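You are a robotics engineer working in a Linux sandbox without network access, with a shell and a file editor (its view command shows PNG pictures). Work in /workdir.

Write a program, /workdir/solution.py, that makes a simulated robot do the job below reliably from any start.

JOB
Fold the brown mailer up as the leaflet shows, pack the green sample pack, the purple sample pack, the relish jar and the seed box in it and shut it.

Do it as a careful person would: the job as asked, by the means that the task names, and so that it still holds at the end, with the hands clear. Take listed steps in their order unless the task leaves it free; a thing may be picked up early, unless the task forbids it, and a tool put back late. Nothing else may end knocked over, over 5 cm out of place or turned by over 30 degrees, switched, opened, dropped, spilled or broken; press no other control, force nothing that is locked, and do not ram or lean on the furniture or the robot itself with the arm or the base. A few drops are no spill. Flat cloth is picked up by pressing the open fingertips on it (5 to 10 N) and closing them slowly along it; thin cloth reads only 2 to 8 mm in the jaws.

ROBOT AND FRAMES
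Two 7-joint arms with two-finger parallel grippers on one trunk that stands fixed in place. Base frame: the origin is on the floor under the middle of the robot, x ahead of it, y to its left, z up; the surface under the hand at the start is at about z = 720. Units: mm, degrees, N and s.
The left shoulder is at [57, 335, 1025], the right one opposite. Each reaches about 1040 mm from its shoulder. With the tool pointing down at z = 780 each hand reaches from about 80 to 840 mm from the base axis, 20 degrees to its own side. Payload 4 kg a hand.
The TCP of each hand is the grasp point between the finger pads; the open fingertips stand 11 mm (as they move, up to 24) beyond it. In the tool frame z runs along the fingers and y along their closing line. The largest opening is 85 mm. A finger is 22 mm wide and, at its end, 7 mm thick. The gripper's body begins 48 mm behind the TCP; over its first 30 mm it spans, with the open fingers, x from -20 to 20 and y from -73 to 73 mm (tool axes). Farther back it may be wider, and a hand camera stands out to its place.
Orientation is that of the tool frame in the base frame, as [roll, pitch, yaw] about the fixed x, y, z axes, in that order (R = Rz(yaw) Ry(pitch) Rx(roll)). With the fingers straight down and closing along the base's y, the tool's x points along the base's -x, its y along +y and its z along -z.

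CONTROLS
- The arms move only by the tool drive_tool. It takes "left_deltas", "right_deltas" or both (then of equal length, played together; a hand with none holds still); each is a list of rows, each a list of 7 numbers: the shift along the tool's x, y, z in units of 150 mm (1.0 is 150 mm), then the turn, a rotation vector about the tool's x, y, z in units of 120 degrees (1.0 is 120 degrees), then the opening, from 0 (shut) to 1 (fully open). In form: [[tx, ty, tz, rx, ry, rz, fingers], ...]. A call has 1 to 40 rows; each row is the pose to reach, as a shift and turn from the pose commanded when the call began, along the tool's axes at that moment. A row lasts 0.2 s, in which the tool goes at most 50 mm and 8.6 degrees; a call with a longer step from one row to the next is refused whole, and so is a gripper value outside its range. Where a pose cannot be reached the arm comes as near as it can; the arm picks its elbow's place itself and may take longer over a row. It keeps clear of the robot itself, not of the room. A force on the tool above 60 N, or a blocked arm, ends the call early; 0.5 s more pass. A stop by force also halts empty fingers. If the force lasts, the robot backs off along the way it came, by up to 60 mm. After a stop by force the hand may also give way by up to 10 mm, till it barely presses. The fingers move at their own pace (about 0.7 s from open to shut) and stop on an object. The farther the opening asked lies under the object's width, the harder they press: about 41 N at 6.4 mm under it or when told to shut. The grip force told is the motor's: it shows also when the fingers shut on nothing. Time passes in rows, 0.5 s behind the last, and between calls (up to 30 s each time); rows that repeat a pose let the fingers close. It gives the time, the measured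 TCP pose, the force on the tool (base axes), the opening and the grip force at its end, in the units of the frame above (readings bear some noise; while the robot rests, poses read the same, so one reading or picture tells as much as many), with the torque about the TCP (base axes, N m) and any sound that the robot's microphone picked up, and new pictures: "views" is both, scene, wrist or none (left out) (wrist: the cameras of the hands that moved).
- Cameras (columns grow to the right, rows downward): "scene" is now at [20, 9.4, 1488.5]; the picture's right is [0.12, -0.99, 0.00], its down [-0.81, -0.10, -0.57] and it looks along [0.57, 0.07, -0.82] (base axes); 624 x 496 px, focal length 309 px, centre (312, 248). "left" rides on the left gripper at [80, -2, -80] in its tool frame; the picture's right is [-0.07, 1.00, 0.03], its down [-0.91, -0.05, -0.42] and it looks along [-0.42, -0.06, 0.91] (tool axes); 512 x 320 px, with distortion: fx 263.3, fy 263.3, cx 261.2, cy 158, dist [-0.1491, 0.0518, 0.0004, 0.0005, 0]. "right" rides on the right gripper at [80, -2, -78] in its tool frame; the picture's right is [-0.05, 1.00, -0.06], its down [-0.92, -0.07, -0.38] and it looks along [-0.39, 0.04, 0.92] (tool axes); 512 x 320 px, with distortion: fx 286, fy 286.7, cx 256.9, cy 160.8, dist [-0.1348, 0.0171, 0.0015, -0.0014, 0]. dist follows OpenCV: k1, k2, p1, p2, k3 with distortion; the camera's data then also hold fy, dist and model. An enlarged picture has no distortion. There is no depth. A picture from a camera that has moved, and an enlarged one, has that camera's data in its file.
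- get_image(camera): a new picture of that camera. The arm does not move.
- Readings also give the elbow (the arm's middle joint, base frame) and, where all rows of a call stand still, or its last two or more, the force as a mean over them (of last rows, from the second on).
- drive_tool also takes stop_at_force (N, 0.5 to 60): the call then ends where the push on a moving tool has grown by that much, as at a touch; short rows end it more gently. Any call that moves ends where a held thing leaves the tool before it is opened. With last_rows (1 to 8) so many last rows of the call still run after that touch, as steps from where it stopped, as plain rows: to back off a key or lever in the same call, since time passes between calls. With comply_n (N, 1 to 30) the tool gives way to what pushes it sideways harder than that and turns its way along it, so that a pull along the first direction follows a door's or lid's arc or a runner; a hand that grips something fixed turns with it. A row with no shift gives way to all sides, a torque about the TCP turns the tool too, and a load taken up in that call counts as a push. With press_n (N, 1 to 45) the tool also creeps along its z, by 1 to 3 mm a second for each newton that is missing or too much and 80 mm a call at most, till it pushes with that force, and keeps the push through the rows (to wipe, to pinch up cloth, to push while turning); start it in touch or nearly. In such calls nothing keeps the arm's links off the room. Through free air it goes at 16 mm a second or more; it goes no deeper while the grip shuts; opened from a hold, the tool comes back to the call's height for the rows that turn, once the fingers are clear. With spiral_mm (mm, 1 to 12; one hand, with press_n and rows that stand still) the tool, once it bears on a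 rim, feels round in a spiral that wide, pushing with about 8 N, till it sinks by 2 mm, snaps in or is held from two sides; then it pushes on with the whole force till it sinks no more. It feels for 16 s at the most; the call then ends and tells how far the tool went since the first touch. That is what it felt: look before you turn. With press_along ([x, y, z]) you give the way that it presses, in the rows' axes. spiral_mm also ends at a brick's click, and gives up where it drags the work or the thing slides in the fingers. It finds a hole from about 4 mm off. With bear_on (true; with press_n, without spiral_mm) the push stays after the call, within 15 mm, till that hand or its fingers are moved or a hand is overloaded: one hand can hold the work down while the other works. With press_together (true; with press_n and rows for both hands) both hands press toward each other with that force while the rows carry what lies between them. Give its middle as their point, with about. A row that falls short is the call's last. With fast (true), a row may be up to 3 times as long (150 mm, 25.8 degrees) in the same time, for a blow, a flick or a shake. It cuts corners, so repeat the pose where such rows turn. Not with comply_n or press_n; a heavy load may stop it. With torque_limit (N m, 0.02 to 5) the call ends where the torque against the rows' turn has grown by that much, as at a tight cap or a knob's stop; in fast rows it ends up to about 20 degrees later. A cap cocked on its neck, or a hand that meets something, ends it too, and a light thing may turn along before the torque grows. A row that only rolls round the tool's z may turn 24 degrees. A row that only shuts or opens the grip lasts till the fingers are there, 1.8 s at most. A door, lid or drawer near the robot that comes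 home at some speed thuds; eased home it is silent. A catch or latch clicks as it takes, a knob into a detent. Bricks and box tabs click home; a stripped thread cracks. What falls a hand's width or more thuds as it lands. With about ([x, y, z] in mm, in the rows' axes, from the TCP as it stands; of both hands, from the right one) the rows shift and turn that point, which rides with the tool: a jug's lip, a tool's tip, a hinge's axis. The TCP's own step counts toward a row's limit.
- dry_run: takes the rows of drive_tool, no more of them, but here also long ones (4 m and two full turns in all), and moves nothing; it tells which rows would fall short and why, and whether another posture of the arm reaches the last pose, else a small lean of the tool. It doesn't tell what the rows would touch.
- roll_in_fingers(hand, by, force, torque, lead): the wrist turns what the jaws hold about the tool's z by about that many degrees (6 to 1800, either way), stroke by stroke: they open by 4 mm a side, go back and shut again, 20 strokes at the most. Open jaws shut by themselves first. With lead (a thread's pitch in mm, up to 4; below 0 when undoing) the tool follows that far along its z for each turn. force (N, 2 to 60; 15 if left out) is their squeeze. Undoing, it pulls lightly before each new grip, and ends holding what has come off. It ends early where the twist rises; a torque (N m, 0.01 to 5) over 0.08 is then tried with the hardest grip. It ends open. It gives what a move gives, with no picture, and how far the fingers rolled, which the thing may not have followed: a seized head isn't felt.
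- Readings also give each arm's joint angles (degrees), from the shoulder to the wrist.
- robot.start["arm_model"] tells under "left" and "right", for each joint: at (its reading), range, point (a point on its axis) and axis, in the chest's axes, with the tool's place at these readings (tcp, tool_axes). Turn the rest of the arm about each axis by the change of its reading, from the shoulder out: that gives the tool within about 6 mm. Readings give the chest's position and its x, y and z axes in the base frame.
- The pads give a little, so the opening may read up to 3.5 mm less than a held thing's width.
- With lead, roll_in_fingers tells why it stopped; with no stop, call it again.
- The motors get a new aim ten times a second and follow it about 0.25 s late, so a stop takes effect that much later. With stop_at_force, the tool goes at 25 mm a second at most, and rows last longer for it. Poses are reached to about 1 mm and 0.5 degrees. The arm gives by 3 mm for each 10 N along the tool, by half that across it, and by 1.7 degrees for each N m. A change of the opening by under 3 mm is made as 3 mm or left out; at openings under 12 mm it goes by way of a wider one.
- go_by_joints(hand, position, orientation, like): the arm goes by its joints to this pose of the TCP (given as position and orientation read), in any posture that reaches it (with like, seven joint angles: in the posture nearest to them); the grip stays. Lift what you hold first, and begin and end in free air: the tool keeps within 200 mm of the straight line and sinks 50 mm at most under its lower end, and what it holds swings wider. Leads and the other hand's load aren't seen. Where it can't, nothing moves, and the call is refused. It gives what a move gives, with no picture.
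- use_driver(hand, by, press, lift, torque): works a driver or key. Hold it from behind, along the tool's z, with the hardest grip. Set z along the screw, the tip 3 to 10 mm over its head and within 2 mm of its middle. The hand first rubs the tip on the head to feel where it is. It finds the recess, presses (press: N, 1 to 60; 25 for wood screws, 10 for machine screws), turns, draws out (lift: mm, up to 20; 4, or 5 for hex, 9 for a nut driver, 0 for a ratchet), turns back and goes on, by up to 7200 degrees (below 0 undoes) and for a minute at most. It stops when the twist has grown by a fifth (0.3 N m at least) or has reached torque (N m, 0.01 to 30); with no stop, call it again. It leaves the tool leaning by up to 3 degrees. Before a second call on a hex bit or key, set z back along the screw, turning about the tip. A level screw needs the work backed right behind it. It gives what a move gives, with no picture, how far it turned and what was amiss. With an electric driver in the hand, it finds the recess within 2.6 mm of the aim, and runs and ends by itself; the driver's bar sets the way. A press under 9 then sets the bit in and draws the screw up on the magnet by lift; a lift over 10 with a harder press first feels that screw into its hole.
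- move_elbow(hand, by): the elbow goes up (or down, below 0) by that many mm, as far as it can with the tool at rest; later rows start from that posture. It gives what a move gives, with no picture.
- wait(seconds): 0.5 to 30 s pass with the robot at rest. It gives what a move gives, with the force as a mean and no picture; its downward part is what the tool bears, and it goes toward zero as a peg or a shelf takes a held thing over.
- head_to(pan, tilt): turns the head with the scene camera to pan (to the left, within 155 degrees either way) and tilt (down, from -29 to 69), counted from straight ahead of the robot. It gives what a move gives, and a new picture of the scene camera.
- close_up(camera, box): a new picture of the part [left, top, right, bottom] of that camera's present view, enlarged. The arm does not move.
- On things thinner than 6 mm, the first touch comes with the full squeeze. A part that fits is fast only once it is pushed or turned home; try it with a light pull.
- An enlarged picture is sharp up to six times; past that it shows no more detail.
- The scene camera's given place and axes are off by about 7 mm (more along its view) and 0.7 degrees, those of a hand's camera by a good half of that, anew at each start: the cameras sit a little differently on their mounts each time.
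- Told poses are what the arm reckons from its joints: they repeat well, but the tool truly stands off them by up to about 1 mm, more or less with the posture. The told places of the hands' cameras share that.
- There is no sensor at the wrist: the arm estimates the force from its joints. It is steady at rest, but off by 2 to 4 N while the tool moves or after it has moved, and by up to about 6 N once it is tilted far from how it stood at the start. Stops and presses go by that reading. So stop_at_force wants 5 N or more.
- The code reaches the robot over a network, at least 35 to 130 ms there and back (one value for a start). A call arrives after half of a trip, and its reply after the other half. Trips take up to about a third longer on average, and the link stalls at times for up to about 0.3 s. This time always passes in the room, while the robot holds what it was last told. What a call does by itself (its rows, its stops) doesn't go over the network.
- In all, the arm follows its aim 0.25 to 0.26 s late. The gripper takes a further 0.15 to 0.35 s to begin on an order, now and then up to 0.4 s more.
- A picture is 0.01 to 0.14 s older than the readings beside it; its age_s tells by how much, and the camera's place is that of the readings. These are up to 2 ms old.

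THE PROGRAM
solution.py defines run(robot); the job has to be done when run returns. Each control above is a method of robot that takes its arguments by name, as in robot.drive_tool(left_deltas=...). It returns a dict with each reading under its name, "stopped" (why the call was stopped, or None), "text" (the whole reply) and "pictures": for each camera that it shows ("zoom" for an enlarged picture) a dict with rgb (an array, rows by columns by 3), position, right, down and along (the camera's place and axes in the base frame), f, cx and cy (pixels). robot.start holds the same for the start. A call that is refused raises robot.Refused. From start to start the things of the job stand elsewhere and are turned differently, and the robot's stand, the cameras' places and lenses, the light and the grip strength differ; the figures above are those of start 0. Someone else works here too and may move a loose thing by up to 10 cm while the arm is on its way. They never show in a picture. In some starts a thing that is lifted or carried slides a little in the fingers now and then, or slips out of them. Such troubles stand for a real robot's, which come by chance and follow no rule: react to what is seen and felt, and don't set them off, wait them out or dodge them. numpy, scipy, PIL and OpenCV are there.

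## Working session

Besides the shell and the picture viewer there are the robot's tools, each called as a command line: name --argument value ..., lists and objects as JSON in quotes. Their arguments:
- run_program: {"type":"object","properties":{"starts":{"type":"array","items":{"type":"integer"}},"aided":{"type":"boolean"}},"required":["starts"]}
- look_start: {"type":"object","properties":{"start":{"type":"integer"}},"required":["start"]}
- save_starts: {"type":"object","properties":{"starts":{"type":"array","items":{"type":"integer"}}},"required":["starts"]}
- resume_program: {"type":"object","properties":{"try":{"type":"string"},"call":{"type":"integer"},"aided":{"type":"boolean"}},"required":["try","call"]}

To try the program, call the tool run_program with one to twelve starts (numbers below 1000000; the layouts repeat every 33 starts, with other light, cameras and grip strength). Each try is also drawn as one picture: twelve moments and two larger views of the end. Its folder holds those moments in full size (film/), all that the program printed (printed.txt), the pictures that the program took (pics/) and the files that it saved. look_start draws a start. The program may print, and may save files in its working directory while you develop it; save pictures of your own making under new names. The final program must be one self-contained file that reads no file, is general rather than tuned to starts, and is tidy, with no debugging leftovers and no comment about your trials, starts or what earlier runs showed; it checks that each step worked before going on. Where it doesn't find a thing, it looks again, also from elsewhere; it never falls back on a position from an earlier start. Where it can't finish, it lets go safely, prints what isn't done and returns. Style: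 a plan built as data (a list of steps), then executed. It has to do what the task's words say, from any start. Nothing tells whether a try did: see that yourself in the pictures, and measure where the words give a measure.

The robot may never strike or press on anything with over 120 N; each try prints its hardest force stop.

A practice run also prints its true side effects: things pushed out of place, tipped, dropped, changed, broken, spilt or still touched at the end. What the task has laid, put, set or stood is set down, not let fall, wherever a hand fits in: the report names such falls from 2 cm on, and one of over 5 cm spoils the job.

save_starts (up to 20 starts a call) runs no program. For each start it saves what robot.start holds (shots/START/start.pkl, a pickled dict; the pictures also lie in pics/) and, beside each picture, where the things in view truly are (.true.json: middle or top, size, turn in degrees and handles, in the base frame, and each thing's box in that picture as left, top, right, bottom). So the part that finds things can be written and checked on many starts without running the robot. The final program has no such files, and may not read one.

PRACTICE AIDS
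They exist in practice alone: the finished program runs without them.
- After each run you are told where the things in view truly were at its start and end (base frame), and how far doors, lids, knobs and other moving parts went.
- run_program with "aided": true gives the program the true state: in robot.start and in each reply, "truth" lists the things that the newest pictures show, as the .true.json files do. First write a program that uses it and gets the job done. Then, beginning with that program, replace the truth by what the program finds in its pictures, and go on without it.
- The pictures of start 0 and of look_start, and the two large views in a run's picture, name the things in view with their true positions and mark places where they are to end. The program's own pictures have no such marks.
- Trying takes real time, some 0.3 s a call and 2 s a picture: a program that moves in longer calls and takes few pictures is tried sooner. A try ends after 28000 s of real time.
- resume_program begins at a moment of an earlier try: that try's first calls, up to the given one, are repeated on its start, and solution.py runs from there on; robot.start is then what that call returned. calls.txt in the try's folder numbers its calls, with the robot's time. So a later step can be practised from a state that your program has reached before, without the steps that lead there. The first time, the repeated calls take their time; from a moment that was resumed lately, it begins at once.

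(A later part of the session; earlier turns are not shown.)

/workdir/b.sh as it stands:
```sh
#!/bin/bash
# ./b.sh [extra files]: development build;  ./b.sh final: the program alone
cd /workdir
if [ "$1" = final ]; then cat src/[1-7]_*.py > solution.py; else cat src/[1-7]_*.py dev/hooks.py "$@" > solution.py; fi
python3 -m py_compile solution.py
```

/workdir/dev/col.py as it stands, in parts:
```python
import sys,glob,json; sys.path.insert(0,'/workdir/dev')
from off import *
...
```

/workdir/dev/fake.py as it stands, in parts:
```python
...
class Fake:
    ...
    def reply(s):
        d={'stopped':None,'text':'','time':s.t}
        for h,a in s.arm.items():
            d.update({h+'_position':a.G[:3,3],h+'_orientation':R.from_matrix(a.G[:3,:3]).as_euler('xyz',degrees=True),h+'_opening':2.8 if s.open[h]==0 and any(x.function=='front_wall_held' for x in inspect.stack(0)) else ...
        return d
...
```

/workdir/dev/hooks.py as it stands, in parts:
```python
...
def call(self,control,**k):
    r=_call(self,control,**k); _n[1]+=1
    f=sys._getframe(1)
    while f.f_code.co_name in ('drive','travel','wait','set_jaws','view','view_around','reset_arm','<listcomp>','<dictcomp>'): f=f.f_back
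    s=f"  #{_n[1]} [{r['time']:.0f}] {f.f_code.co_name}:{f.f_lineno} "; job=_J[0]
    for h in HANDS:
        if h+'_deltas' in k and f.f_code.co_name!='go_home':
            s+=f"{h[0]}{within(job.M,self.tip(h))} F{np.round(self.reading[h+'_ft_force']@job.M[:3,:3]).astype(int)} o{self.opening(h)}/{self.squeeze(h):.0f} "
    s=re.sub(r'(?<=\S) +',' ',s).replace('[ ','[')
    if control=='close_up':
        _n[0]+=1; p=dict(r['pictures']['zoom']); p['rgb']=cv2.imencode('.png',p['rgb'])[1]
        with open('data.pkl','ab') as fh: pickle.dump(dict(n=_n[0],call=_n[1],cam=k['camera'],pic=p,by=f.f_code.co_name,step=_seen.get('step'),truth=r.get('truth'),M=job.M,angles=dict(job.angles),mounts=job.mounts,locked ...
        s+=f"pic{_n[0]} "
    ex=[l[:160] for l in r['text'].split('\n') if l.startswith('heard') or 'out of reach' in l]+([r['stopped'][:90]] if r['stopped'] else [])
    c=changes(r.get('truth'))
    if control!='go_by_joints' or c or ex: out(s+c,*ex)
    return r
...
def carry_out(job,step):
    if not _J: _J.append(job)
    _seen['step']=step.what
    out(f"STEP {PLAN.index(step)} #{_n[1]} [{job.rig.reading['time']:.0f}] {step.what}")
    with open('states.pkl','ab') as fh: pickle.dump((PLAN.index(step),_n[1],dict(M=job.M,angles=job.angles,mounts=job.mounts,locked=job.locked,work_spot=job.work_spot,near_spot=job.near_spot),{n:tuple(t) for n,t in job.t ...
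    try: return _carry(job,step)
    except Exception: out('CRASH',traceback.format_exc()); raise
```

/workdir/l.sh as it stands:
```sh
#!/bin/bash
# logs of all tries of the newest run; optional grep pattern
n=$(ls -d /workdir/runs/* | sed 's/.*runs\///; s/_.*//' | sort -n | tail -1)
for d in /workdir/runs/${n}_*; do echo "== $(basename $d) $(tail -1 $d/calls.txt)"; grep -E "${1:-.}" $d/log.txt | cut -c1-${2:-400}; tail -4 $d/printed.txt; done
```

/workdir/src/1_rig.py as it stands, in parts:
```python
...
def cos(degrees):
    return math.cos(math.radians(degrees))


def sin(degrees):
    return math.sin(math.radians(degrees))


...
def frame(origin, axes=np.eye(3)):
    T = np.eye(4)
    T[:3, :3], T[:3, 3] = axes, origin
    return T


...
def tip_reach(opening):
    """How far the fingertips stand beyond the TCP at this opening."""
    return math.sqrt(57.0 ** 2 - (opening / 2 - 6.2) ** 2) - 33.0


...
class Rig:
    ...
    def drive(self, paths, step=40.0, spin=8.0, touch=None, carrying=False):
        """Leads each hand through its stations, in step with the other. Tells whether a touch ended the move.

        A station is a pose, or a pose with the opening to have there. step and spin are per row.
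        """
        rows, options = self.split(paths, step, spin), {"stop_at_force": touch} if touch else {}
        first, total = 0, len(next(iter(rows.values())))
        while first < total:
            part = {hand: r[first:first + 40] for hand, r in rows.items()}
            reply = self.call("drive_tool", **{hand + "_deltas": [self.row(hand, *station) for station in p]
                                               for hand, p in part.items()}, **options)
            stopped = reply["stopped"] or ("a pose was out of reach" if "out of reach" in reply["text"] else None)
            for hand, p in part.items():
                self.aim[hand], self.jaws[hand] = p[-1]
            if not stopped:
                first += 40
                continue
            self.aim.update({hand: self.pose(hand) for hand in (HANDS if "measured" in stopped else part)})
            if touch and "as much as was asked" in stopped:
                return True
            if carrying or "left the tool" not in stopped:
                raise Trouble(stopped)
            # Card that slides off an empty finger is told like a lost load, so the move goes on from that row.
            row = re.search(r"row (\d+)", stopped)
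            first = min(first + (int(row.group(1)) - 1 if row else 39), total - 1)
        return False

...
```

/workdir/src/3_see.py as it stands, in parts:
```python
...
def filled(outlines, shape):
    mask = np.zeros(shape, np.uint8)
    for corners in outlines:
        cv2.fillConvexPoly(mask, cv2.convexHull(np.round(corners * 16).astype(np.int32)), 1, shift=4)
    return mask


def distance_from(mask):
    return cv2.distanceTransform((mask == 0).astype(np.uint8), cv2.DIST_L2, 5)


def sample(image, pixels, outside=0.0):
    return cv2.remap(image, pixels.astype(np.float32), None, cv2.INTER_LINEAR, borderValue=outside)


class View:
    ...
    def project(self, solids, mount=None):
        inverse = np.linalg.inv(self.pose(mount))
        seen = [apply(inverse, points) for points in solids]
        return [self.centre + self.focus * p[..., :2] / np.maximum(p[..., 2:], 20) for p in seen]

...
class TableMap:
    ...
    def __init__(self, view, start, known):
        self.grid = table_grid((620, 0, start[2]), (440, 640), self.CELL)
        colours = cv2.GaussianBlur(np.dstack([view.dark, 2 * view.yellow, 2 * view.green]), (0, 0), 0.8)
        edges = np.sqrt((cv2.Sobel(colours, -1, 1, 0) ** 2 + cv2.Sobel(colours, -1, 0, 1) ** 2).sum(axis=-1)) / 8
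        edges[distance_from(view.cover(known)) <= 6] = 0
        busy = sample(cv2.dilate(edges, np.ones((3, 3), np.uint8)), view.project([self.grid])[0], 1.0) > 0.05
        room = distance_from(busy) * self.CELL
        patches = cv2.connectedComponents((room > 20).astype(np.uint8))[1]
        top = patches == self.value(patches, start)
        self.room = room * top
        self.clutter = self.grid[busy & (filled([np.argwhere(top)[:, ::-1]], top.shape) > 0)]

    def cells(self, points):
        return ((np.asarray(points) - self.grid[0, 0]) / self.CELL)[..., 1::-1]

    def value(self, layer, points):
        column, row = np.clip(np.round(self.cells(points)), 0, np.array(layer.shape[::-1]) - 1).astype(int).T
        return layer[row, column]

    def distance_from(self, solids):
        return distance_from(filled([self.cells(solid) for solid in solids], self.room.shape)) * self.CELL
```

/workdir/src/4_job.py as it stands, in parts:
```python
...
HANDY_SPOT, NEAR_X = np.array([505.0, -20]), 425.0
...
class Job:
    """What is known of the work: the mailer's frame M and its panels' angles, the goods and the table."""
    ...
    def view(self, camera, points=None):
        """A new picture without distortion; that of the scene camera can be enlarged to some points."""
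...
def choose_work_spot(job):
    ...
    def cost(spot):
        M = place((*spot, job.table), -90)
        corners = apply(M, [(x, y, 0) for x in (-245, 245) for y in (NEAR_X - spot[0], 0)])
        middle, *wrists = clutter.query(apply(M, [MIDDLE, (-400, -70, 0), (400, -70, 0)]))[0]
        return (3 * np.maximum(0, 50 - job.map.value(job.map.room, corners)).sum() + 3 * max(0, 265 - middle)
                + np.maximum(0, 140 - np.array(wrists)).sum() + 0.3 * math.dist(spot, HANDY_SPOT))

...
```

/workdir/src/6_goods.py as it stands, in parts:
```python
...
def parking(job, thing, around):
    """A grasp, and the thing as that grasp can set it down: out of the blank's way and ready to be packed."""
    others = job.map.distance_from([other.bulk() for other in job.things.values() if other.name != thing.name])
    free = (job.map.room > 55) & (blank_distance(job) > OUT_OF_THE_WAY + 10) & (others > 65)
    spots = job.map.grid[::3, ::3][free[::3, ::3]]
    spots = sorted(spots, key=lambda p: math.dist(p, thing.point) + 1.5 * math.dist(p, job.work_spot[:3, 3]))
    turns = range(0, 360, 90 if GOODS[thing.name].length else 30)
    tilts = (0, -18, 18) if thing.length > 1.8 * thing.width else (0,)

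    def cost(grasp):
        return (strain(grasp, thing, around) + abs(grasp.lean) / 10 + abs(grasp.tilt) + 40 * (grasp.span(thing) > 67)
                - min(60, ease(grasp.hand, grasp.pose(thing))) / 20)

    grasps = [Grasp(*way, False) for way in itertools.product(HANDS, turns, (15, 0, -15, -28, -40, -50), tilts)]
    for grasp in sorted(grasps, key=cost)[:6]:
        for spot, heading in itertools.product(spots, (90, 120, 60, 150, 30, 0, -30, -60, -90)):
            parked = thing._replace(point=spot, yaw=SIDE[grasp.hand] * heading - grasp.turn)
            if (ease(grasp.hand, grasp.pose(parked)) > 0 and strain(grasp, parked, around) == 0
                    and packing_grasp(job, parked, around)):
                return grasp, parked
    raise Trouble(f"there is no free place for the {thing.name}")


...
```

View /tmp/m.png

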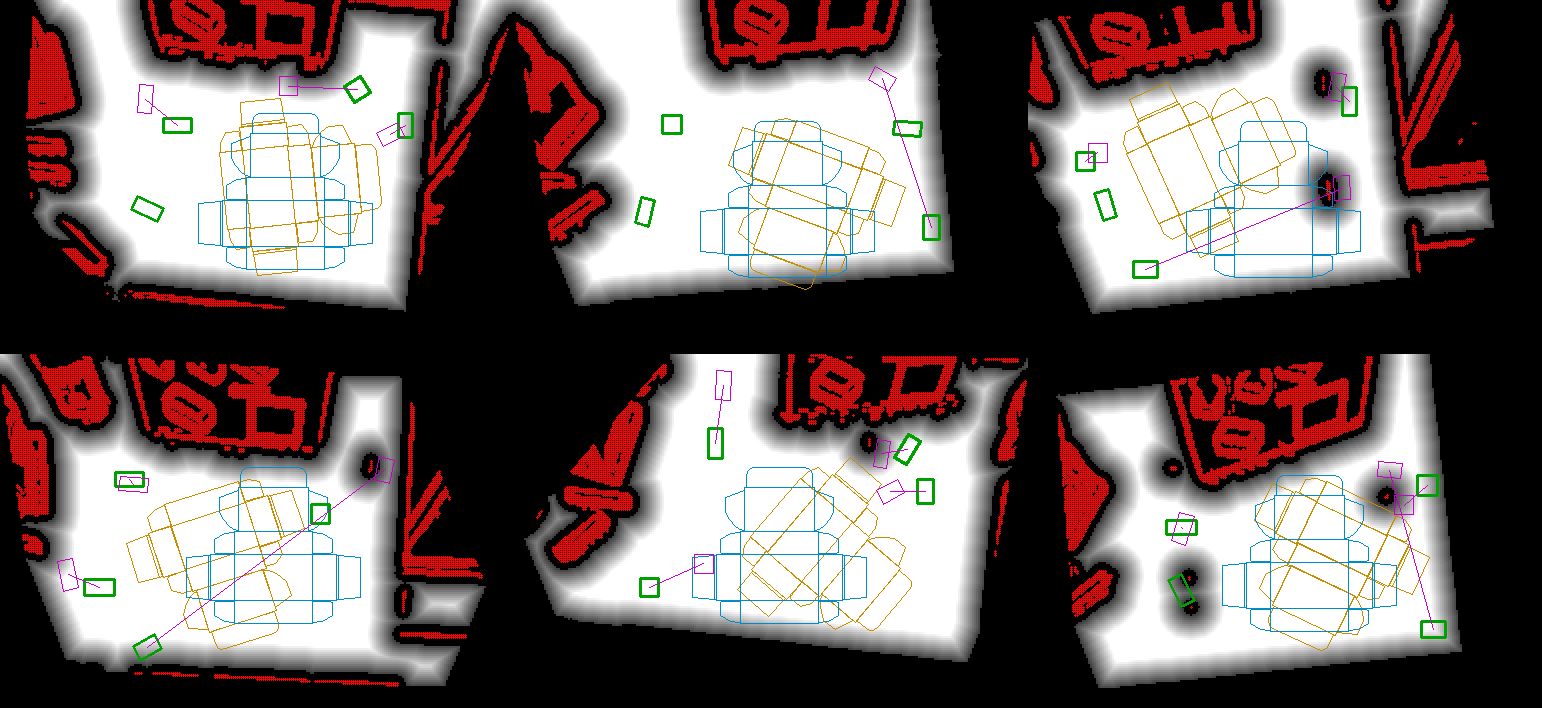

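```bash
cd /workdir && python3 - <<'E'
s=open('src/3_see.py').read()
s=s.replace('''        room = distance_from(busy) * self.CELL
''','''        # Edges that nowhere lead away from the known things are those of their shadows.
        marks = cv2.connectedComponents(busy.astype(np.uint8))[1]
        busy = np.isin(marks, marks[busy & (self.distance_from(known) > 55)])
        room = distance_from(busy) * self.CELL
''').replace("for solid in solids], self.room.shape))","for solid in solids], self.grid.shape[:2]))")
open('src/3_see.py','w').write(s)
s=open('src/6_goods.py').read()
s=s.replace("sorted(grasps, key=cost)[:6]","sorted(grasps, key=cost)[:40]")
open('src/6_goods.py','w').write(s)
E
./b.sh final; python3 dev/off.py 3 7 9 18 20 27 | grep -E "seek|park|FAIL|later|spot"; ./b.sh
```

```text
3 seek 0.89 [24.  9.] -2.0 0.4s
  spot [505. -70.] 0.8s
  park gree way0 [815.4 279.1] y86 ('left', 270, -15, 0) strain0 -> [750. 200.] y-360 0.1s
  park reli way49 [848.6 -77.4] y0 ('right', 0, -40, 0) strain0 -> [ 840. -250.] y30 0.1s
  park seed way36 [ 726.8 -332.3] y28 ('right', 0, 0, 0) strain0 -> [ 750. -370.] y90 0.0s
7 seek 0.89 [ 3. -6.] -2.0 0.4s
  spot [485. -40.] 0.8s
  park seed way0 [ 866.3 -276.6] y149 ('right', 180, -40, 0) strain0 -> [ 495. -400.] y-90 0.3s
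9 seek 0.91 [11.  2.] 0.0 0.4s
  spot [485. -20.] 0.8s
  park gree way0 [ 845.9 -128.6] y80 ('right', 270, -40, 0) strain0 -> [ 840. -145.] y-270 0.1s
  park reli way13 [681.3 469. ] y-1 ('left', 0, 0, 0) strain0 -> [660. 500.] y-90 0.1s
  park seed way82 [ 593.5 -141.5] y93 ('right', 0, 0, 0) strain0 -> [ 525. -475.] y-60 0.1s
18 seek 0.89 [-8. 10.] 0.0 0.4s
  spot [505. -40.] 0.8s
  park gree way1 [737.4 309.5] y-6 ('left', 270, 0, 0) strain0 -> [750. 320.] y-360 0.1s
  park purp way0 [512.1 473.5] y102 ('left', 270, 0, 0) strain0 -> [480. 395.] y-360 0.1s
  park reli way82 [ 663.7 -157. ] y-0 ('right', 0, -15, 0) strain0 -> [ 270. -430.] y90 1.5s
  park seed way0 [ 774.2 -317.2] y76 ('right', 270, -40, 0) strain7 -> [ 750. -310.] y-300 0.0s
20 seek 0.84 [-7.  6.] 1.0 0.4s
  spot [505. -20.] 0.8s
  park gree way26 [ 814.5 -275.8] y82 ('right', 270, -15, 0) strain0 -> [ 825. -325.] y-300 0.1s
  park purp way0 [985.2 120.4] y88 ('left', 270, -50, 0) strain0 -> [840. 140.] y-270 0.1s
  park reli way82 [538.8 168.9] y-0 ('left', 0, 0, 0) strain0 -> [480. 305.] y-90 0.1s
  park seed way67 [ 719.4 -297.8] y29 ('right', 0, 0, 0) strain0 -> [ 720. -385.] y90 0.0s
27 seek 0.92 [ 5. -2.] -1.0 0.4s
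  spot [485. -70.] 0.8s
  park purp way0 [626.7 257.4] y73 ('left', 270, 0, 0) strain0 -> [615. 260.] y-360 0.1s
  park reli way57 [ 685.9 -296.4] y0 ('right', 0, 0, 0) strain0 -> [ 735. -355.] y90 0.1s
  park seed way8 [ 773.4 -260.6] y174 ('right', 180, -15, 0) strain0 -> [ 390. -385.] y-90 0.1s
```

```bash
cd /workdir && cp /tmp/m.png /tmp/maps.png && python3 - <<'E'
import sys; sys.path.insert(0,'dev')
import pickle,cv2,numpy as np
def dec(p): return cv2.imdecode(p['rgb'],1) if p['rgb'].ndim<3 else p['rgb']
m=cv2.imread('/tmp/maps.png'); h,w=m.shape[0]//2,m.shape[1]//3
a=[dec(pickle.load(open(f'runs/035_start{s}/data.pkl','rb'))[1]['pic'])[...,::-1] for s in (9,18)]
b=[cv2.resize(x,(624,430)) for x in (m[:h,2*w:],m[h:,:w])]
cv2.imwrite('/tmp/m2.png',np.vstack([np.hstack(a),np.hstack(b)]))
E
```

```text
(no output)
```

View /tmp/m2.png

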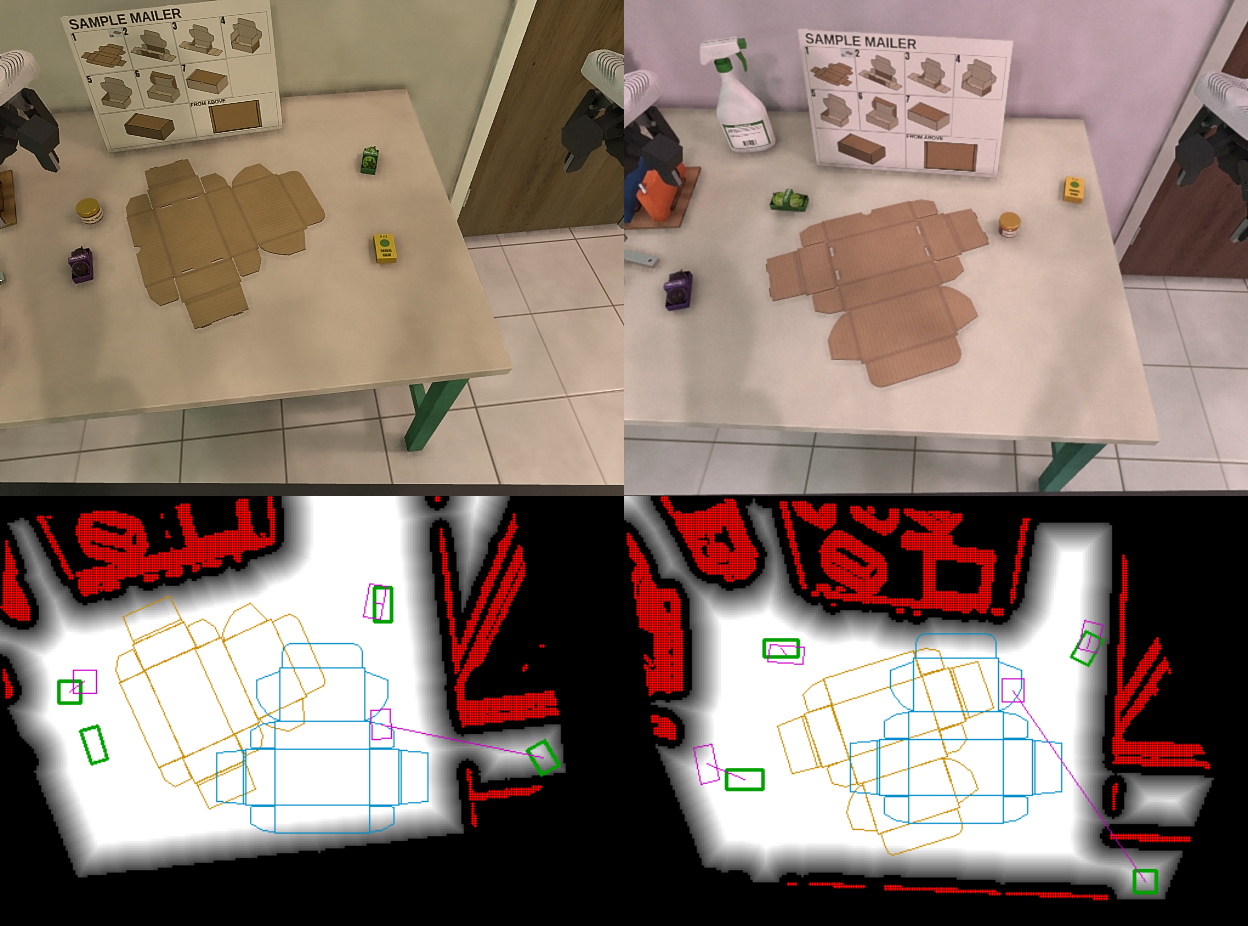

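```bash
cd /workdir && python3 - <<'E'
s=open('src/3_see.py').read()
old=s[s.index("        busy = sample(cv2.dilate(edges"):s.index("    def cells(self")]
new='''        edges = sample(cv2.dilate(edges, np.ones((3, 3), np.uint8)), view.project([self.grid])[0], 1.0)
        # Edges that nowhere lead away from the known things are those of their shadows.
        marks = cv2.connectedComponents((edges > 0.05).astype(np.uint8))[1]
        busy = np.isin(marks, marks[(marks > 0) & (self.distance_from(known) > 55)])
        faint = (edges > 0.03) & (distance_from(self.patch(busy, start)) * self.CELL < 35)
        beyond = self.beyond_rims(faint, np.vstack(known))
        top = self.patch(busy | beyond, start)
        self.room = distance_from(busy | beyond) * self.CELL * top
        self.clutter = self.grid[busy & (filled([np.argwhere(top)[:, ::-1]], top.shape) > 0)]

    def patch(self, busy, start):
        """The free cells that are joined to the start by more than a narrow gap."""
        patches = cv2.connectedComponents((distance_from(busy) * self.CELL > 20).astype(np.uint8))[1]
        return patches == self.value(patches, start)

    def beyond_rims(self, edges, points):
        """The cells beyond the table's front and sides: long straight edges that have all the points on one side."""
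        beyond = np.zeros_like(edges)
        lines = cv2.HoughLines(edges.astype(np.uint8), 1, math.radians(0.5), int(420 / self.CELL))
        for offset, angle in [] if lines is None else lines[:, 0]:
            for sign in (-1, 1):
                outward = sign * np.array([math.cos(angle), math.sin(angle)])
                if outward[1] < 0.5 and (self.cells(points) @ outward).max() < sign * offset + 4:
                    beyond |= self.cells(self.grid) @ outward > sign * offset
        return beyond

'''
open('src/3_see.py','w').write(s.replace(old,new))
E
./b.sh final; python3 dev/off.py 3 7 9 18 20 27 | grep -E "seek|park|FAIL|later|spot|rror"; ./b.sh; python3 -c "
import cv2; m=cv2.imread('/tmp/m.png'); cv2.imwrite('/tmp/m.png',cv2.resize(m,None,fx=.75,fy=.75,interpolation=3))"
```

```text
3 seek 0.89 [24.  9.] -2.0 0.4s
  spot [505. -70.] 0.8s
  park gree way0 [815.4 279.1] y86 ('left', 270, -15, 0) strain0 -> [750. 200.] y-360 0.1s
  park reli way49 [848.6 -77.4] y0 ('right', 0, -40, 0) strain0 -> [ 840. -250.] y60 0.1s
  park seed way36 [ 726.8 -332.3] y28 ('right', 0, 0, 0) strain0 -> [ 750. -370.] y90 0.0s
7 seek 0.89 [ 3. -6.] -2.0 0.4s
  spot [485. -40.] 0.7s
  park seed way0 [ 866.3 -276.6] y149 ('right', 180, -40, 0) strain0 -> [ 495. -400.] y-90 0.3s
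9 seek 0.91 [11.  2.] 0.0 0.4s
  spot [505. -10.] 0.7s
  park gree way5 [ 845.9 -128.6] y80 ('right', 270, -40, 0) strain0 -> [ 840. -190.] y-270 0.1s
  park reli way13 [681.3 469. ] y-1 ('left', 0, 0, 0) strain0 -> [660. 500.] y-90 0.1s
  park seed way82 [ 593.5 -141.5] y93 ('left', 180, -15, 0) strain0 -> [360. 305.] y-270 1.0s
18 seek 0.89 [-8. 10.] 0.0 0.4s
  spot [505. -20.] 0.7s
  park gree way1 [737.4 309.5] y-6 ('left', 270, 0, 0) strain0 -> [750. 320.] y-360 0.1s
  park purp way0 [512.1 473.5] y102 ('left', 270, 0, 0) strain0 -> [480. 395.] y-360 0.1s
  park reli way82 [ 663.7 -157. ] y-0 ('right', 0, -15, 0) strain0 -> [ 810. -235.] y60 1.0s
  park seed way0 [ 774.2 -317.2] y76 ('right', 270, -15, 0) strain0 -> [ 750. -310.] y-180 0.0s
20 seek 0.84 [-7.  6.] 1.0 0.4s
  spot [505. -20.] 0.8s
  park gree way26 [ 814.5 -275.8] y82 ('right', 270, -15, 0) strain0 -> [ 825. -325.] y-300 0.1s
  park purp way0 [985.2 120.4] y88 ('left', 270, -50, 0) strain0 -> [840. 140.] y-270 0.1s
  park reli way82 [538.8 168.9] y-0 ('left', 0, 0, 0) strain0 -> [480. 305.] y-90 0.1s
  park seed way67 [ 719.4 -297.8] y29 ('right', 0, 0, 0) strain0 -> [ 720. -385.] y90 0.0s
27 seek 0.92 [ 5. -2.] -1.0 0.4s
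  spot [485. -70.] 0.7s
  park purp way0 [626.7 257.4] y73 ('left', 270, 0, 0) strain0 -> [615. 260.] y-360 0.1s
  park reli way57 [ 685.9 -296.4] y0 ('right', 0, 0, 0) strain0 -> [ 735. -355.] y90 0.1s
  park seed way8 [ 773.4 -260.6] y174 ('right', 180, -15, 0) strain0 -> [ 390. -385.] y-90 0.1s
```

View /tmp/m.png

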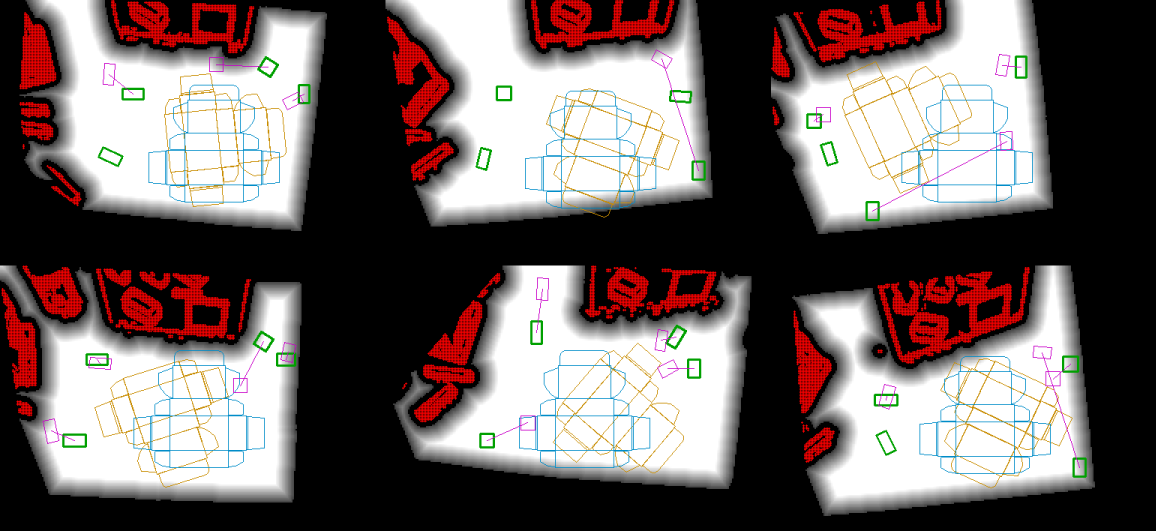

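```bash
cd /workdir && python3 - <<'E'
s=open('src/4_job.py').read()
s=s.replace("for y in (NEAR_X - spot[0], 0)])","for y in (NEAR_X - spot[0], 0)] + [(45, -95, 0)])")
open('src/4_job.py','w').write(s)
E
./b.sh
```

```text
(no output)
```

run_program --starts '[2,9,20]' --aided true

```text
start 2: the program crashed; ended at 0 s after 0 calls; force stops 0; side effects: none; picture: runs/036_start2/film.png
truly, at the start (base frame, mm): brown mailer middle [462.0, -13.0, 722.0], turned -110.0 degrees; sample pack middle [705.0, -333.0, 738.0], turned -49.0 degrees; brown mailer inside top [466.0, -14.0, 723.0], turned -110.0 degrees; sample pack middle [737.0, 140.0, 738.0], turned -112.0 degrees; relish jar middle [702.0, 282.0, 738.0], turned -94.0 degrees; seed box middle [558.0, -293.0, 729.0], turned 107.0 degrees; brown mailer left inner wall middle [527.0, 168.0, 722.0], turned to 0.0 degrees (shut 90.0, open 0.0); brown mailer left wall top middle [516.0, 138.0, 722.0], turned to 0.0 degrees (shut 90.0, open 0.0); brown mailer left outer wall middle [505.0, 107.0, 722.0], turned to -0.0 degrees (shut 90.0, open 0.0); brown mailer left back ear middle [582.0, 72.0, 722.0], turned to 0.0 degrees (shut 90.0, open 0.0); brown mailer left front ear middle [423.0, 128.0, 722.0], turned to -0.0 degrees (shut 90.0, open 0.0); brown mailer left lid wing middle [659.0, 32.0, 722.0], turned to 0.0 degrees (shut 90.0, open 0.0); brown mailer right back ear middle [501.0, -154.0, 722.0], turned to 0.0 degrees (shut 90.0, open 0.0); brown mailer right lid wing middle [586.0, -172.0, 722.0], turned to 0.0 degrees (shut 90.0, open 0.0); brown mailer back wall middle [543.0, -42.0, 722.0], turned to -0.0 degrees (shut 90.0, open 0.0); brown mailer front wall middle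 [382.0, 16.0, 722.0], turned to 0.0 degrees (shut 90.0, open 0.0)
truly, at the end (base frame, mm): brown mailer middle [462.0, -13.0, 722.0], turned -110.0 degrees; sample pack middle [705.0, -333.0, 738.0], turned -49.0 degrees; brown mailer inside top [466.0, -14.0, 723.0], turned -110.0 degrees; sample pack middle [737.0, 140.0, 738.0], turned -112.0 degrees; relish jar middle [702.0, 282.0, 738.0], turned -94.0 degrees; seed box middle [558.0, -293.0, 729.0], turned 107.0 degrees; brown mailer left inner wall middle [527.0, 168.0, 722.0], turned to 0.0 degrees (shut 90.0, open 0.0); brown mailer left wall top middle [516.0, 138.0, 722.0], turned to 0.0 degrees (shut 90.0, open 0.0); brown mailer left outer wall middle [505.0, 107.0, 722.0], turned to -0.0 degrees (shut 90.0, open 0.0); brown mailer left back ear middle [582.0, 72.0, 722.0], turned to 0.0 degrees (shut 90.0, open 0.0); brown mailer left front ear middle [423.0, 128.0, 722.0], turned to -0.0 degrees (shut 90.0, open 0.0); brown mailer left lid wing middle [659.0, 32.0, 722.0], turned to 0.0 degrees (shut 90.0, open 0.0); brown mailer right back ear middle [501.0, -154.0, 722.0], turned to 0.0 degrees (shut 90.0, open 0.0); brown mailer right lid wing middle [586.0, -172.0, 722.0], turned to 0.0 degrees (shut 90.0, open 0.0); brown mailer back wall middle [543.0, -42.0, 722.0], turned to -0.0 degrees (shut 90.0, open 0.0); brown mailer front wall middle [382.0, 16.0, 722.0], turned to 0.0 degrees (shut 90.0, open 0.0)
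truly, parts that move: brown mailer left inner wall turns from 90 (shut) to 0 (open) degrees: 0 at the start, 0 to 0 on the way, 0 at the end; brown mailer left wall top turns from 90 (shut) to 0 (open) degrees: 0 at the start, 0 to 0 on the way, 0 at the end; brown mailer left outer wall turns from 90 (shut) to 0 (open) degrees: -0 at the start, -0 to -0 on the way, -0 at the end; brown mailer left back ear turns from 90 (shut) to 0 (open) degrees: 0 at the start, 0 to 0 on the way, 0 at the end; brown mailer left front ear turns from 90 (shut) to 0 (open) degrees: -0 at the start, -0 to -0 on the way, -0 at the end; brown mailer left lid wing turns from 90 (shut) to 0 (open) degrees: 0 at the start, 0 to 0 on the way, 0 at the end; brown mailer right back ear turns from 90 (shut) to 0 (open) degrees: 0 at the start, 0 to 0 on the way, 0 at the end; brown mailer right lid wing turns from 90 (shut) to 0 (open) degrees: 0 at the start, 0 to 0 on the way, 0 at the end
Traceback (most recent call last):
  File "solution.py", line 1461, in run
    if not carry_out(job, step):
           ~~~~~~~~~^^^^^^^^^^^
  File "solution.py", line 1535, in carry_out
    out(f"STEP {PLAN.index(step)} #{_n[1]} [{job.rig.reading['time']:.0f}] {step.what}")
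    ~~~^^^^^^^^^^^^^^^^^^^^^^^^^^^^^^^^^^^^^^^^^^^^^^^^^^^^^^^^^^^^^^^^^^^^^^^^^^^^^^^^^
  File "solution.py", line 1472, in out
    with open('log.txt', 'a') as f: print(*a, file=f)
                                    ~~~~~^^^^^^^^^^^^
TypeError: print() got an unexpected keyword argument 'file'

start 9: the program crashed; ended at 0 s after 0 calls; force stops 0; side effects: none; picture: runs/036_start9/film.png
truly, at the start (base frame, mm): brown mailer middle [639.0, 253.0, 714.0], turned -156.0 degrees; sample pack middle [844.0, -130.0, 730.0], turned 79.0 degrees; brown mailer inside top [640.0, 250.0, 715.0], turned -156.0 degrees; sample pack middle [550.0, 449.0, 730.0], turned 108.0 degrees; relish jar middle [682.0, 469.0, 730.0], turned -56.0 degrees; seed box middle [592.0, -143.0, 722.0], turned 93.0 degrees; brown mailer front wall middle [604.0, 331.0, 714.0], turned to 0.0 degrees (shut 90.0, open 0.0); brown mailer left front ear middle [714.0, 379.0, 714.0], turned to -0.0 degrees (shut 90.0, open 0.0); brown mailer right front ear middle [495.0, 281.0, 714.0], turned to -0.0 degrees (shut 90.0, open 0.0); brown mailer right lid wing middle [609.0, 54.0, 714.0], turned to 0.0 degrees (shut 90.0, open 0.0); brown mailer right back ear middle [563.0, 128.0, 714.0], turned to 0.0 degrees (shut 90.0, open 0.0); spray bottle middle [375.0, 588.0, 847.0], turned -146.0 degrees; brown mailer right inner wall middle [464.0, 175.0, 714.0], turned to 0.0 degrees (shut 90.0, open 0.0); brown mailer left outer wall middle [755.0, 305.0, 714.0], turned to -0.0 degrees (shut 90.0, open 0.0); brown mailer right wall top middle [493.0, 188.0, 714.0], turned to 0.0 degrees (shut 90.0, open 0.0); brown mailer left wall top middle [785.0, 318.0, 714.0],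 turned to 0.0 degrees (shut 90.0, open 0.0)
truly, at the end (base frame, mm): brown mailer middle [639.0, 253.0, 714.0], turned -156.0 degrees; sample pack middle [844.0, -130.0, 730.0], turned 79.0 degrees; brown mailer inside top [640.0, 250.0, 715.0], turned -156.0 degrees; sample pack middle [550.0, 449.0, 730.0], turned 108.0 degrees; relish jar middle [682.0, 469.0, 730.0], turned -56.0 degrees; seed box middle [592.0, -143.0, 722.0], turned 93.0 degrees; brown mailer front wall middle [604.0, 331.0, 714.0], turned to 0.0 degrees (shut 90.0, open 0.0); brown mailer left front ear middle [714.0, 379.0, 714.0], turned to -0.0 degrees (shut 90.0, open 0.0); brown mailer right front ear middle [495.0, 281.0, 714.0], turned to -0.0 degrees (shut 90.0, open 0.0); brown mailer right lid wing middle [609.0, 54.0, 714.0], turned to 0.0 degrees (shut 90.0, open 0.0); brown mailer right back ear middle [563.0, 128.0, 714.0], turned to 0.0 degrees (shut 90.0, open 0.0); spray bottle middle [375.0, 588.0, 847.0], turned -146.0 degrees; brown mailer right inner wall middle [464.0, 175.0, 714.0], turned to 0.0 degrees (shut 90.0, open 0.0); brown mailer left outer wall middle [755.0, 305.0, 714.0], turned to -0.0 degrees (shut 90.0, open 0.0); brown mailer right wall top middle [493.0, 188.0, 714.0], turned to 0.0 degrees (shut 90.0, open 0.0); brown mailer left wall top middle [785.0, 318.0, 714.0], turned to 0.0 degrees (shut 90.0, open 0.0)
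truly, parts that move: brown mailer front wall turns from 90 (shut) to 0 (open) degrees: 0 at the start, 0 to 0 on the way, 0 at the end; brown mailer left front ear turns from 90 (shut) to 0 (open) degrees: -0 at the start, -0 to -0 on the way, -0 at the end; brown mailer right front ear turns from 90 (shut) to 0 (open) degrees: -0 at the start, -0 to -0 on the way, -0 at the end; brown mailer right lid wing turns from 90 (shut) to 0 (open) degrees: 0 at the start, 0 to 0 on the way, 0 at the end; brown mailer right back ear turns from 90 (shut) to 0 (open) degrees: 0 at the start, 0 to 0 on the way, 0 at the end; brown mailer right inner wall turns from 90 (shut) to 0 (open) degrees: 0 at the start, 0 to 0 on the way, 0 at the end; brown mailer left outer wall turns from 90 (shut) to 0 (open) degrees: -0 at the start, -0 to -0 on the way, -0 at the end; brown mailer right wall top turns from 90 (shut) to 0 (open) degrees: 0 at the start, 0 to 0 on the way, 0 at the end
Traceback (most recent call last):
  File "solution.py", line 1461, in run
    if not carry_out(job, step):
           ~~~~~~~~~^^^^^^^^^^^
  File "solution.py", line 1535, in carry_out
    out(f"STEP {PLAN.index(step)} #{_n[1]} [{job.rig.reading['time']:.0f}] {step.what}")
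    ~~~^^^^^^^^^^^^^^^^^^^^^^^^^^^^^^^^^^^^^^^^^^^^^^^^^^^^^^^^^^^^^^^^^^^^^^^^^^^^^^^^^
  File "solution.py", line 1472, in out
    with open('log.txt', 'a') as f: print(*a, file=f)
                                    ~~~~~^^^^^^^^^^^^
TypeError: print() got an unexpected keyword argument 'file'

start 20: the program crashed; ended at 0 s after 0 calls; force stops 0; side effects: none; picture: runs/036_start20/film.png
truly, at the start (base frame, mm): brown mailer middle [607.0, -96.0, 713.0], turned 139.0 degrees; sample pack middle [815.0, -278.0, 728.0], turned 85.0 degrees; brown mailer inside top [604.0, -99.0, 715.0], turned 139.0 degrees; sample pack middle [985.0, 118.0, 728.0], turned 90.0 degrees; relish jar middle [539.0, 169.0, 730.0], turned -149.0 degrees; seed box middle [719.0, -300.0, 721.0], turned -150.0 degrees; brown mailer left lid wing middle [578.0, -296.0, 713.0], turned to 0.0 degrees (shut 90.0, open 0.0); brown mailer tuck flap middle [444.0, -285.0, 713.0], turned to -0.0 degrees (shut 90.0, open 0.0); brown mailer lid middle [496.0, -224.0, 713.0], turned to -0.0 degrees (shut 90.0, open 0.0); brown mailer left back ear middle [643.0, -238.0, 713.0], turned to 0.0 degrees (shut 90.0, open 0.0); brown mailer right front ear middle [571.0, 46.0, 713.0], turned to -0.0 degrees (shut 90.0, open 0.0); brown mailer right inner wall middle [462.0, 29.0, 713.0], turned to 0.0 degrees (shut 90.0, open 0.0); brown mailer back wall middle [551.0, -161.0, 713.0], turned to -0.0 degrees (shut 90.0, open 0.0); brown mailer right wall top middle [486.0, 8.0, 713.0], turned to 0.0 degrees (shut 90.0, open 0.0); brown mailer right outer wall middle [510.0, -13.0, 713.0], turned to -0.0 degrees (shut 90.0, open 0.0); brown mailer left outer wall middle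 [703.0, -179.0, 713.0], turned to -0.0 degrees (shut 90.0, open 0.0)
truly, at the end (base frame, mm): brown mailer middle [607.0, -96.0, 713.0], turned 139.0 degrees; sample pack middle [815.0, -278.0, 728.0], turned 85.0 degrees; brown mailer inside top [604.0, -99.0, 715.0], turned 139.0 degrees; sample pack middle [985.0, 118.0, 728.0], turned 90.0 degrees; relish jar middle [539.0, 169.0, 730.0], turned -149.0 degrees; seed box middle [719.0, -300.0, 721.0], turned -150.0 degrees; brown mailer left lid wing middle [578.0, -296.0, 713.0], turned to 0.0 degrees (shut 90.0, open 0.0); brown mailer tuck flap middle [444.0, -285.0, 713.0], turned to -0.0 degrees (shut 90.0, open 0.0); brown mailer lid middle [496.0, -224.0, 713.0], turned to -0.0 degrees (shut 90.0, open 0.0); brown mailer left back ear middle [643.0, -238.0, 713.0], turned to 0.0 degrees (shut 90.0, open 0.0); brown mailer right front ear middle [571.0, 46.0, 713.0], turned to -0.0 degrees (shut 90.0, open 0.0); brown mailer right inner wall middle [462.0, 29.0, 713.0], turned to 0.0 degrees (shut 90.0, open 0.0); brown mailer back wall middle [551.0, -161.0, 713.0], turned to -0.0 degrees (shut 90.0, open 0.0); brown mailer right wall top middle [486.0, 8.0, 713.0], turned to 0.0 degrees (shut 90.0, open 0.0); brown mailer right outer wall middle [510.0, -13.0, 713.0], turned to -0.0 degrees (shut 90.0, open 0.0); brown mailer left outer wall middle [703.0, -179.0, 713.0], turned to -0.0 degrees (shut 90.0, open 0.0)
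truly, parts that move: brown mailer left lid wing turns from 90 (shut) to 0 (open) degrees: 0 at the start, 0 to 0 on the way, 0 at the end; brown mailer tuck flap turns from 90 (shut) to 0 (open) degrees: -0 at the start, -0 to -0 on the way, -0 at the end; brown mailer lid turns from 90 (shut) to 0 (open) degrees: -0 at the start, -0 to -0 on the way, -0 at the end; brown mailer left back ear turns from 90 (shut) to 0 (open) degrees: 0 at the start, 0 to 0 on the way, 0 at the end; brown mailer right front ear turns from 90 (shut) to 0 (open) degrees: -0 at the start, -0 to -0 on the way, -0 at the end; brown mailer right inner wall turns from 90 (shut) to 0 (open) degrees: 0 at the start, 0 to 0 on the way, 0 at the end; brown mailer back wall turns from 90 (shut) to 0 (open) degrees: -0 at the start, -0 to -0 on the way, -0 at the end; brown mailer right wall top turns from 90 (shut) to 0 (open) degrees: 0 at the start, 0 to 0 on the way, 0 at the end
Traceback (most recent call last):
  File "solution.py", line 1461, in run
    if not carry_out(job, step):
           ~~~~~~~~~^^^^^^^^^^^
  File "solution.py", line 1535, in carry_out
    out(f"STEP {PLAN.index(step)} #{_n[1]} [{job.rig.reading['time']:.0f}] {step.what}")
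    ~~~^^^^^^^^^^^^^^^^^^^^^^^^^^^^^^^^^^^^^^^^^^^^^^^^^^^^^^^^^^^^^^^^^^^^^^^^^^^^^^^^^
  File "solution.py", line 1472, in out
    with open('log.txt', 'a') as f: print(*a, file=f)
                                    ~~~~~^^^^^^^^^^^^
TypeError: print() got an unexpected keyword argument 'file'
```

```bash
cd /workdir && ./l.sh "^(STEP|SAY|CRASH| LOC| PICK|[A-Z].*Error|  File)" 200
```

```text
== 036_start2 
  File "solution.py", line 1472, in out
    with open('log.txt', 'a') as f: print(*a, file=f)
                                    ~~~~~^^^^^^^^^^^^
TypeError: print() got an unexpected keyword argument 'file'
== 036_start20 
  File "solution.py", line 1472, in out
    with open('log.txt', 'a') as f: print(*a, file=f)
                                    ~~~~~^^^^^^^^^^^^
TypeError: print() got an unexpected keyword argument 'file'
== 036_start9 
  File "solution.py", line 1472, in out
    with open('log.txt', 'a') as f: print(*a, file=f)
                                    ~~~~~^^^^^^^^^^^^
TypeError: print() got an unexpected keyword argument 'file'tail: cannot open '/workdir/runs/036_start2/calls.txt' for reading: No such file or directory
tail: cannot open '/workdir/runs/036_start20/calls.txt' for reading: No such file or directory
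tail: cannot open '/workdir/runs/036_start9/calls.txt' for reading: No such file or directory
```

```bash
cd /workdir && sed -i "s/as f: print(\*a, file=f)/as f: _print(*a, file=f)/" dev/hooks.py && ./b.sh && cat > dev/smoke.py <<'E'
"""runs the development build against a stand-in that replays the pictures of run 035, to catch plain errors"""
import sys,os; sys.path.insert(0,'/workdir/dev')
from fake import *; from off import dec
import fake; fake.SHOW=''
D=pickle.load(open('/workdir/runs/035_start9/data.pkl','rb')); T={}
for e in D: T.setdefault(e['tag'],[]).append(e)
Q=T['base']+T['cal0']+T['cal1']+T['blank']
class F(Fake):
    def head_to(s,**k): return s.reply()
    def close_up(s,camera,box):
        e=Q.pop(0) if Q else T['all'][0]; return {**s.reply(),'pictures':{'zoom':dec(e['pic'])},'truth':e['truth']}
    def drive_tool(s,**k):
        for h in S.HANDS:
            if h+'_deltas' in k:
                r=np.array(k[h+'_deltas'][-1]); a=s.arm[h]; a.G=a.G@S.frame(r[:3]*150,R.from_rotvec(r[3:6]*120,degrees=True).as_matrix()); s.open[h]=r[6]*85
                if k.get('stop_at_force')==6: a.G[2,3]=T['cal0'][0]['table']+3+S.tip_reach(0); return {**s.reply(),'stopped':'as much as was asked'}
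        return s.reply()
os.makedirs('/tmp/sm',exist_ok=True); os.chdir('/tmp/sm'); os.system('rm -f *'); f=F(); job=S.Job(f)
for st_ in S.PLAN: S.carry_out(job,st_._replace(tries=1))
E
python3 dev/smoke.py 2>&1 | tail -30 | cut -c1-150; grep -c . /tmp/sm/log.txt
```

```text
Traceback (most recent call last):
  File "/workdir/dev/smoke.py", line 19, in <module>
    for st_ in S.PLAN: S.carry_out(job,st_._replace(tries=1))
                       ~~~~~~~~~~~^^^^^^^^^^^^^^^^^^^^^^^^^^^
  File "/workdir/solution.py", line 1535, in carry_out
    out(f"STEP {PLAN.index(step)} #{_n[1]} [{job.rig.reading['time']:.0f}] {step.what}")
                ~~~~~~~~~~^^^^^^
ValueError: Step(what='find the mailer', act=(<function find_mailer at 0x7f90d8171bc0>,), check=None, tries=1) is not in listgrep: /tmp/sm/log.txt: No such file or directory
```

```bash
cd /workdir && sed -i 's/^for st_ in S.PLAN: .*/S.PLAN[:]=[x._replace(tries=1) for x in S.PLAN]\nfor st_ in S.PLAN: S.carry_out(job,st_)/' dev/smoke.py && python3 dev/smoke.py 2>&1 | tail -30 | cut -c1-150; grep -c . /tmp/sm/log.txt
```

```text
452
```

```bash
cd /workdir && grep -E "^(SAY|CRASH| PICK)" /tmp/sm/log.txt | cut -c1-130 | head -20
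```

```text
 PICK gree right 270 -40 0 False
 PICK reli left 0 0 0 False
 PICK seed left 180 -15 0 False
 PICK gree right 270 -40 0 False
 PICK gree right 90 18 0 True
 PICK purp left 270 18 0 True
 PICK reli left 240 18 0 True
 PICK seed right 0 0 0 True
```

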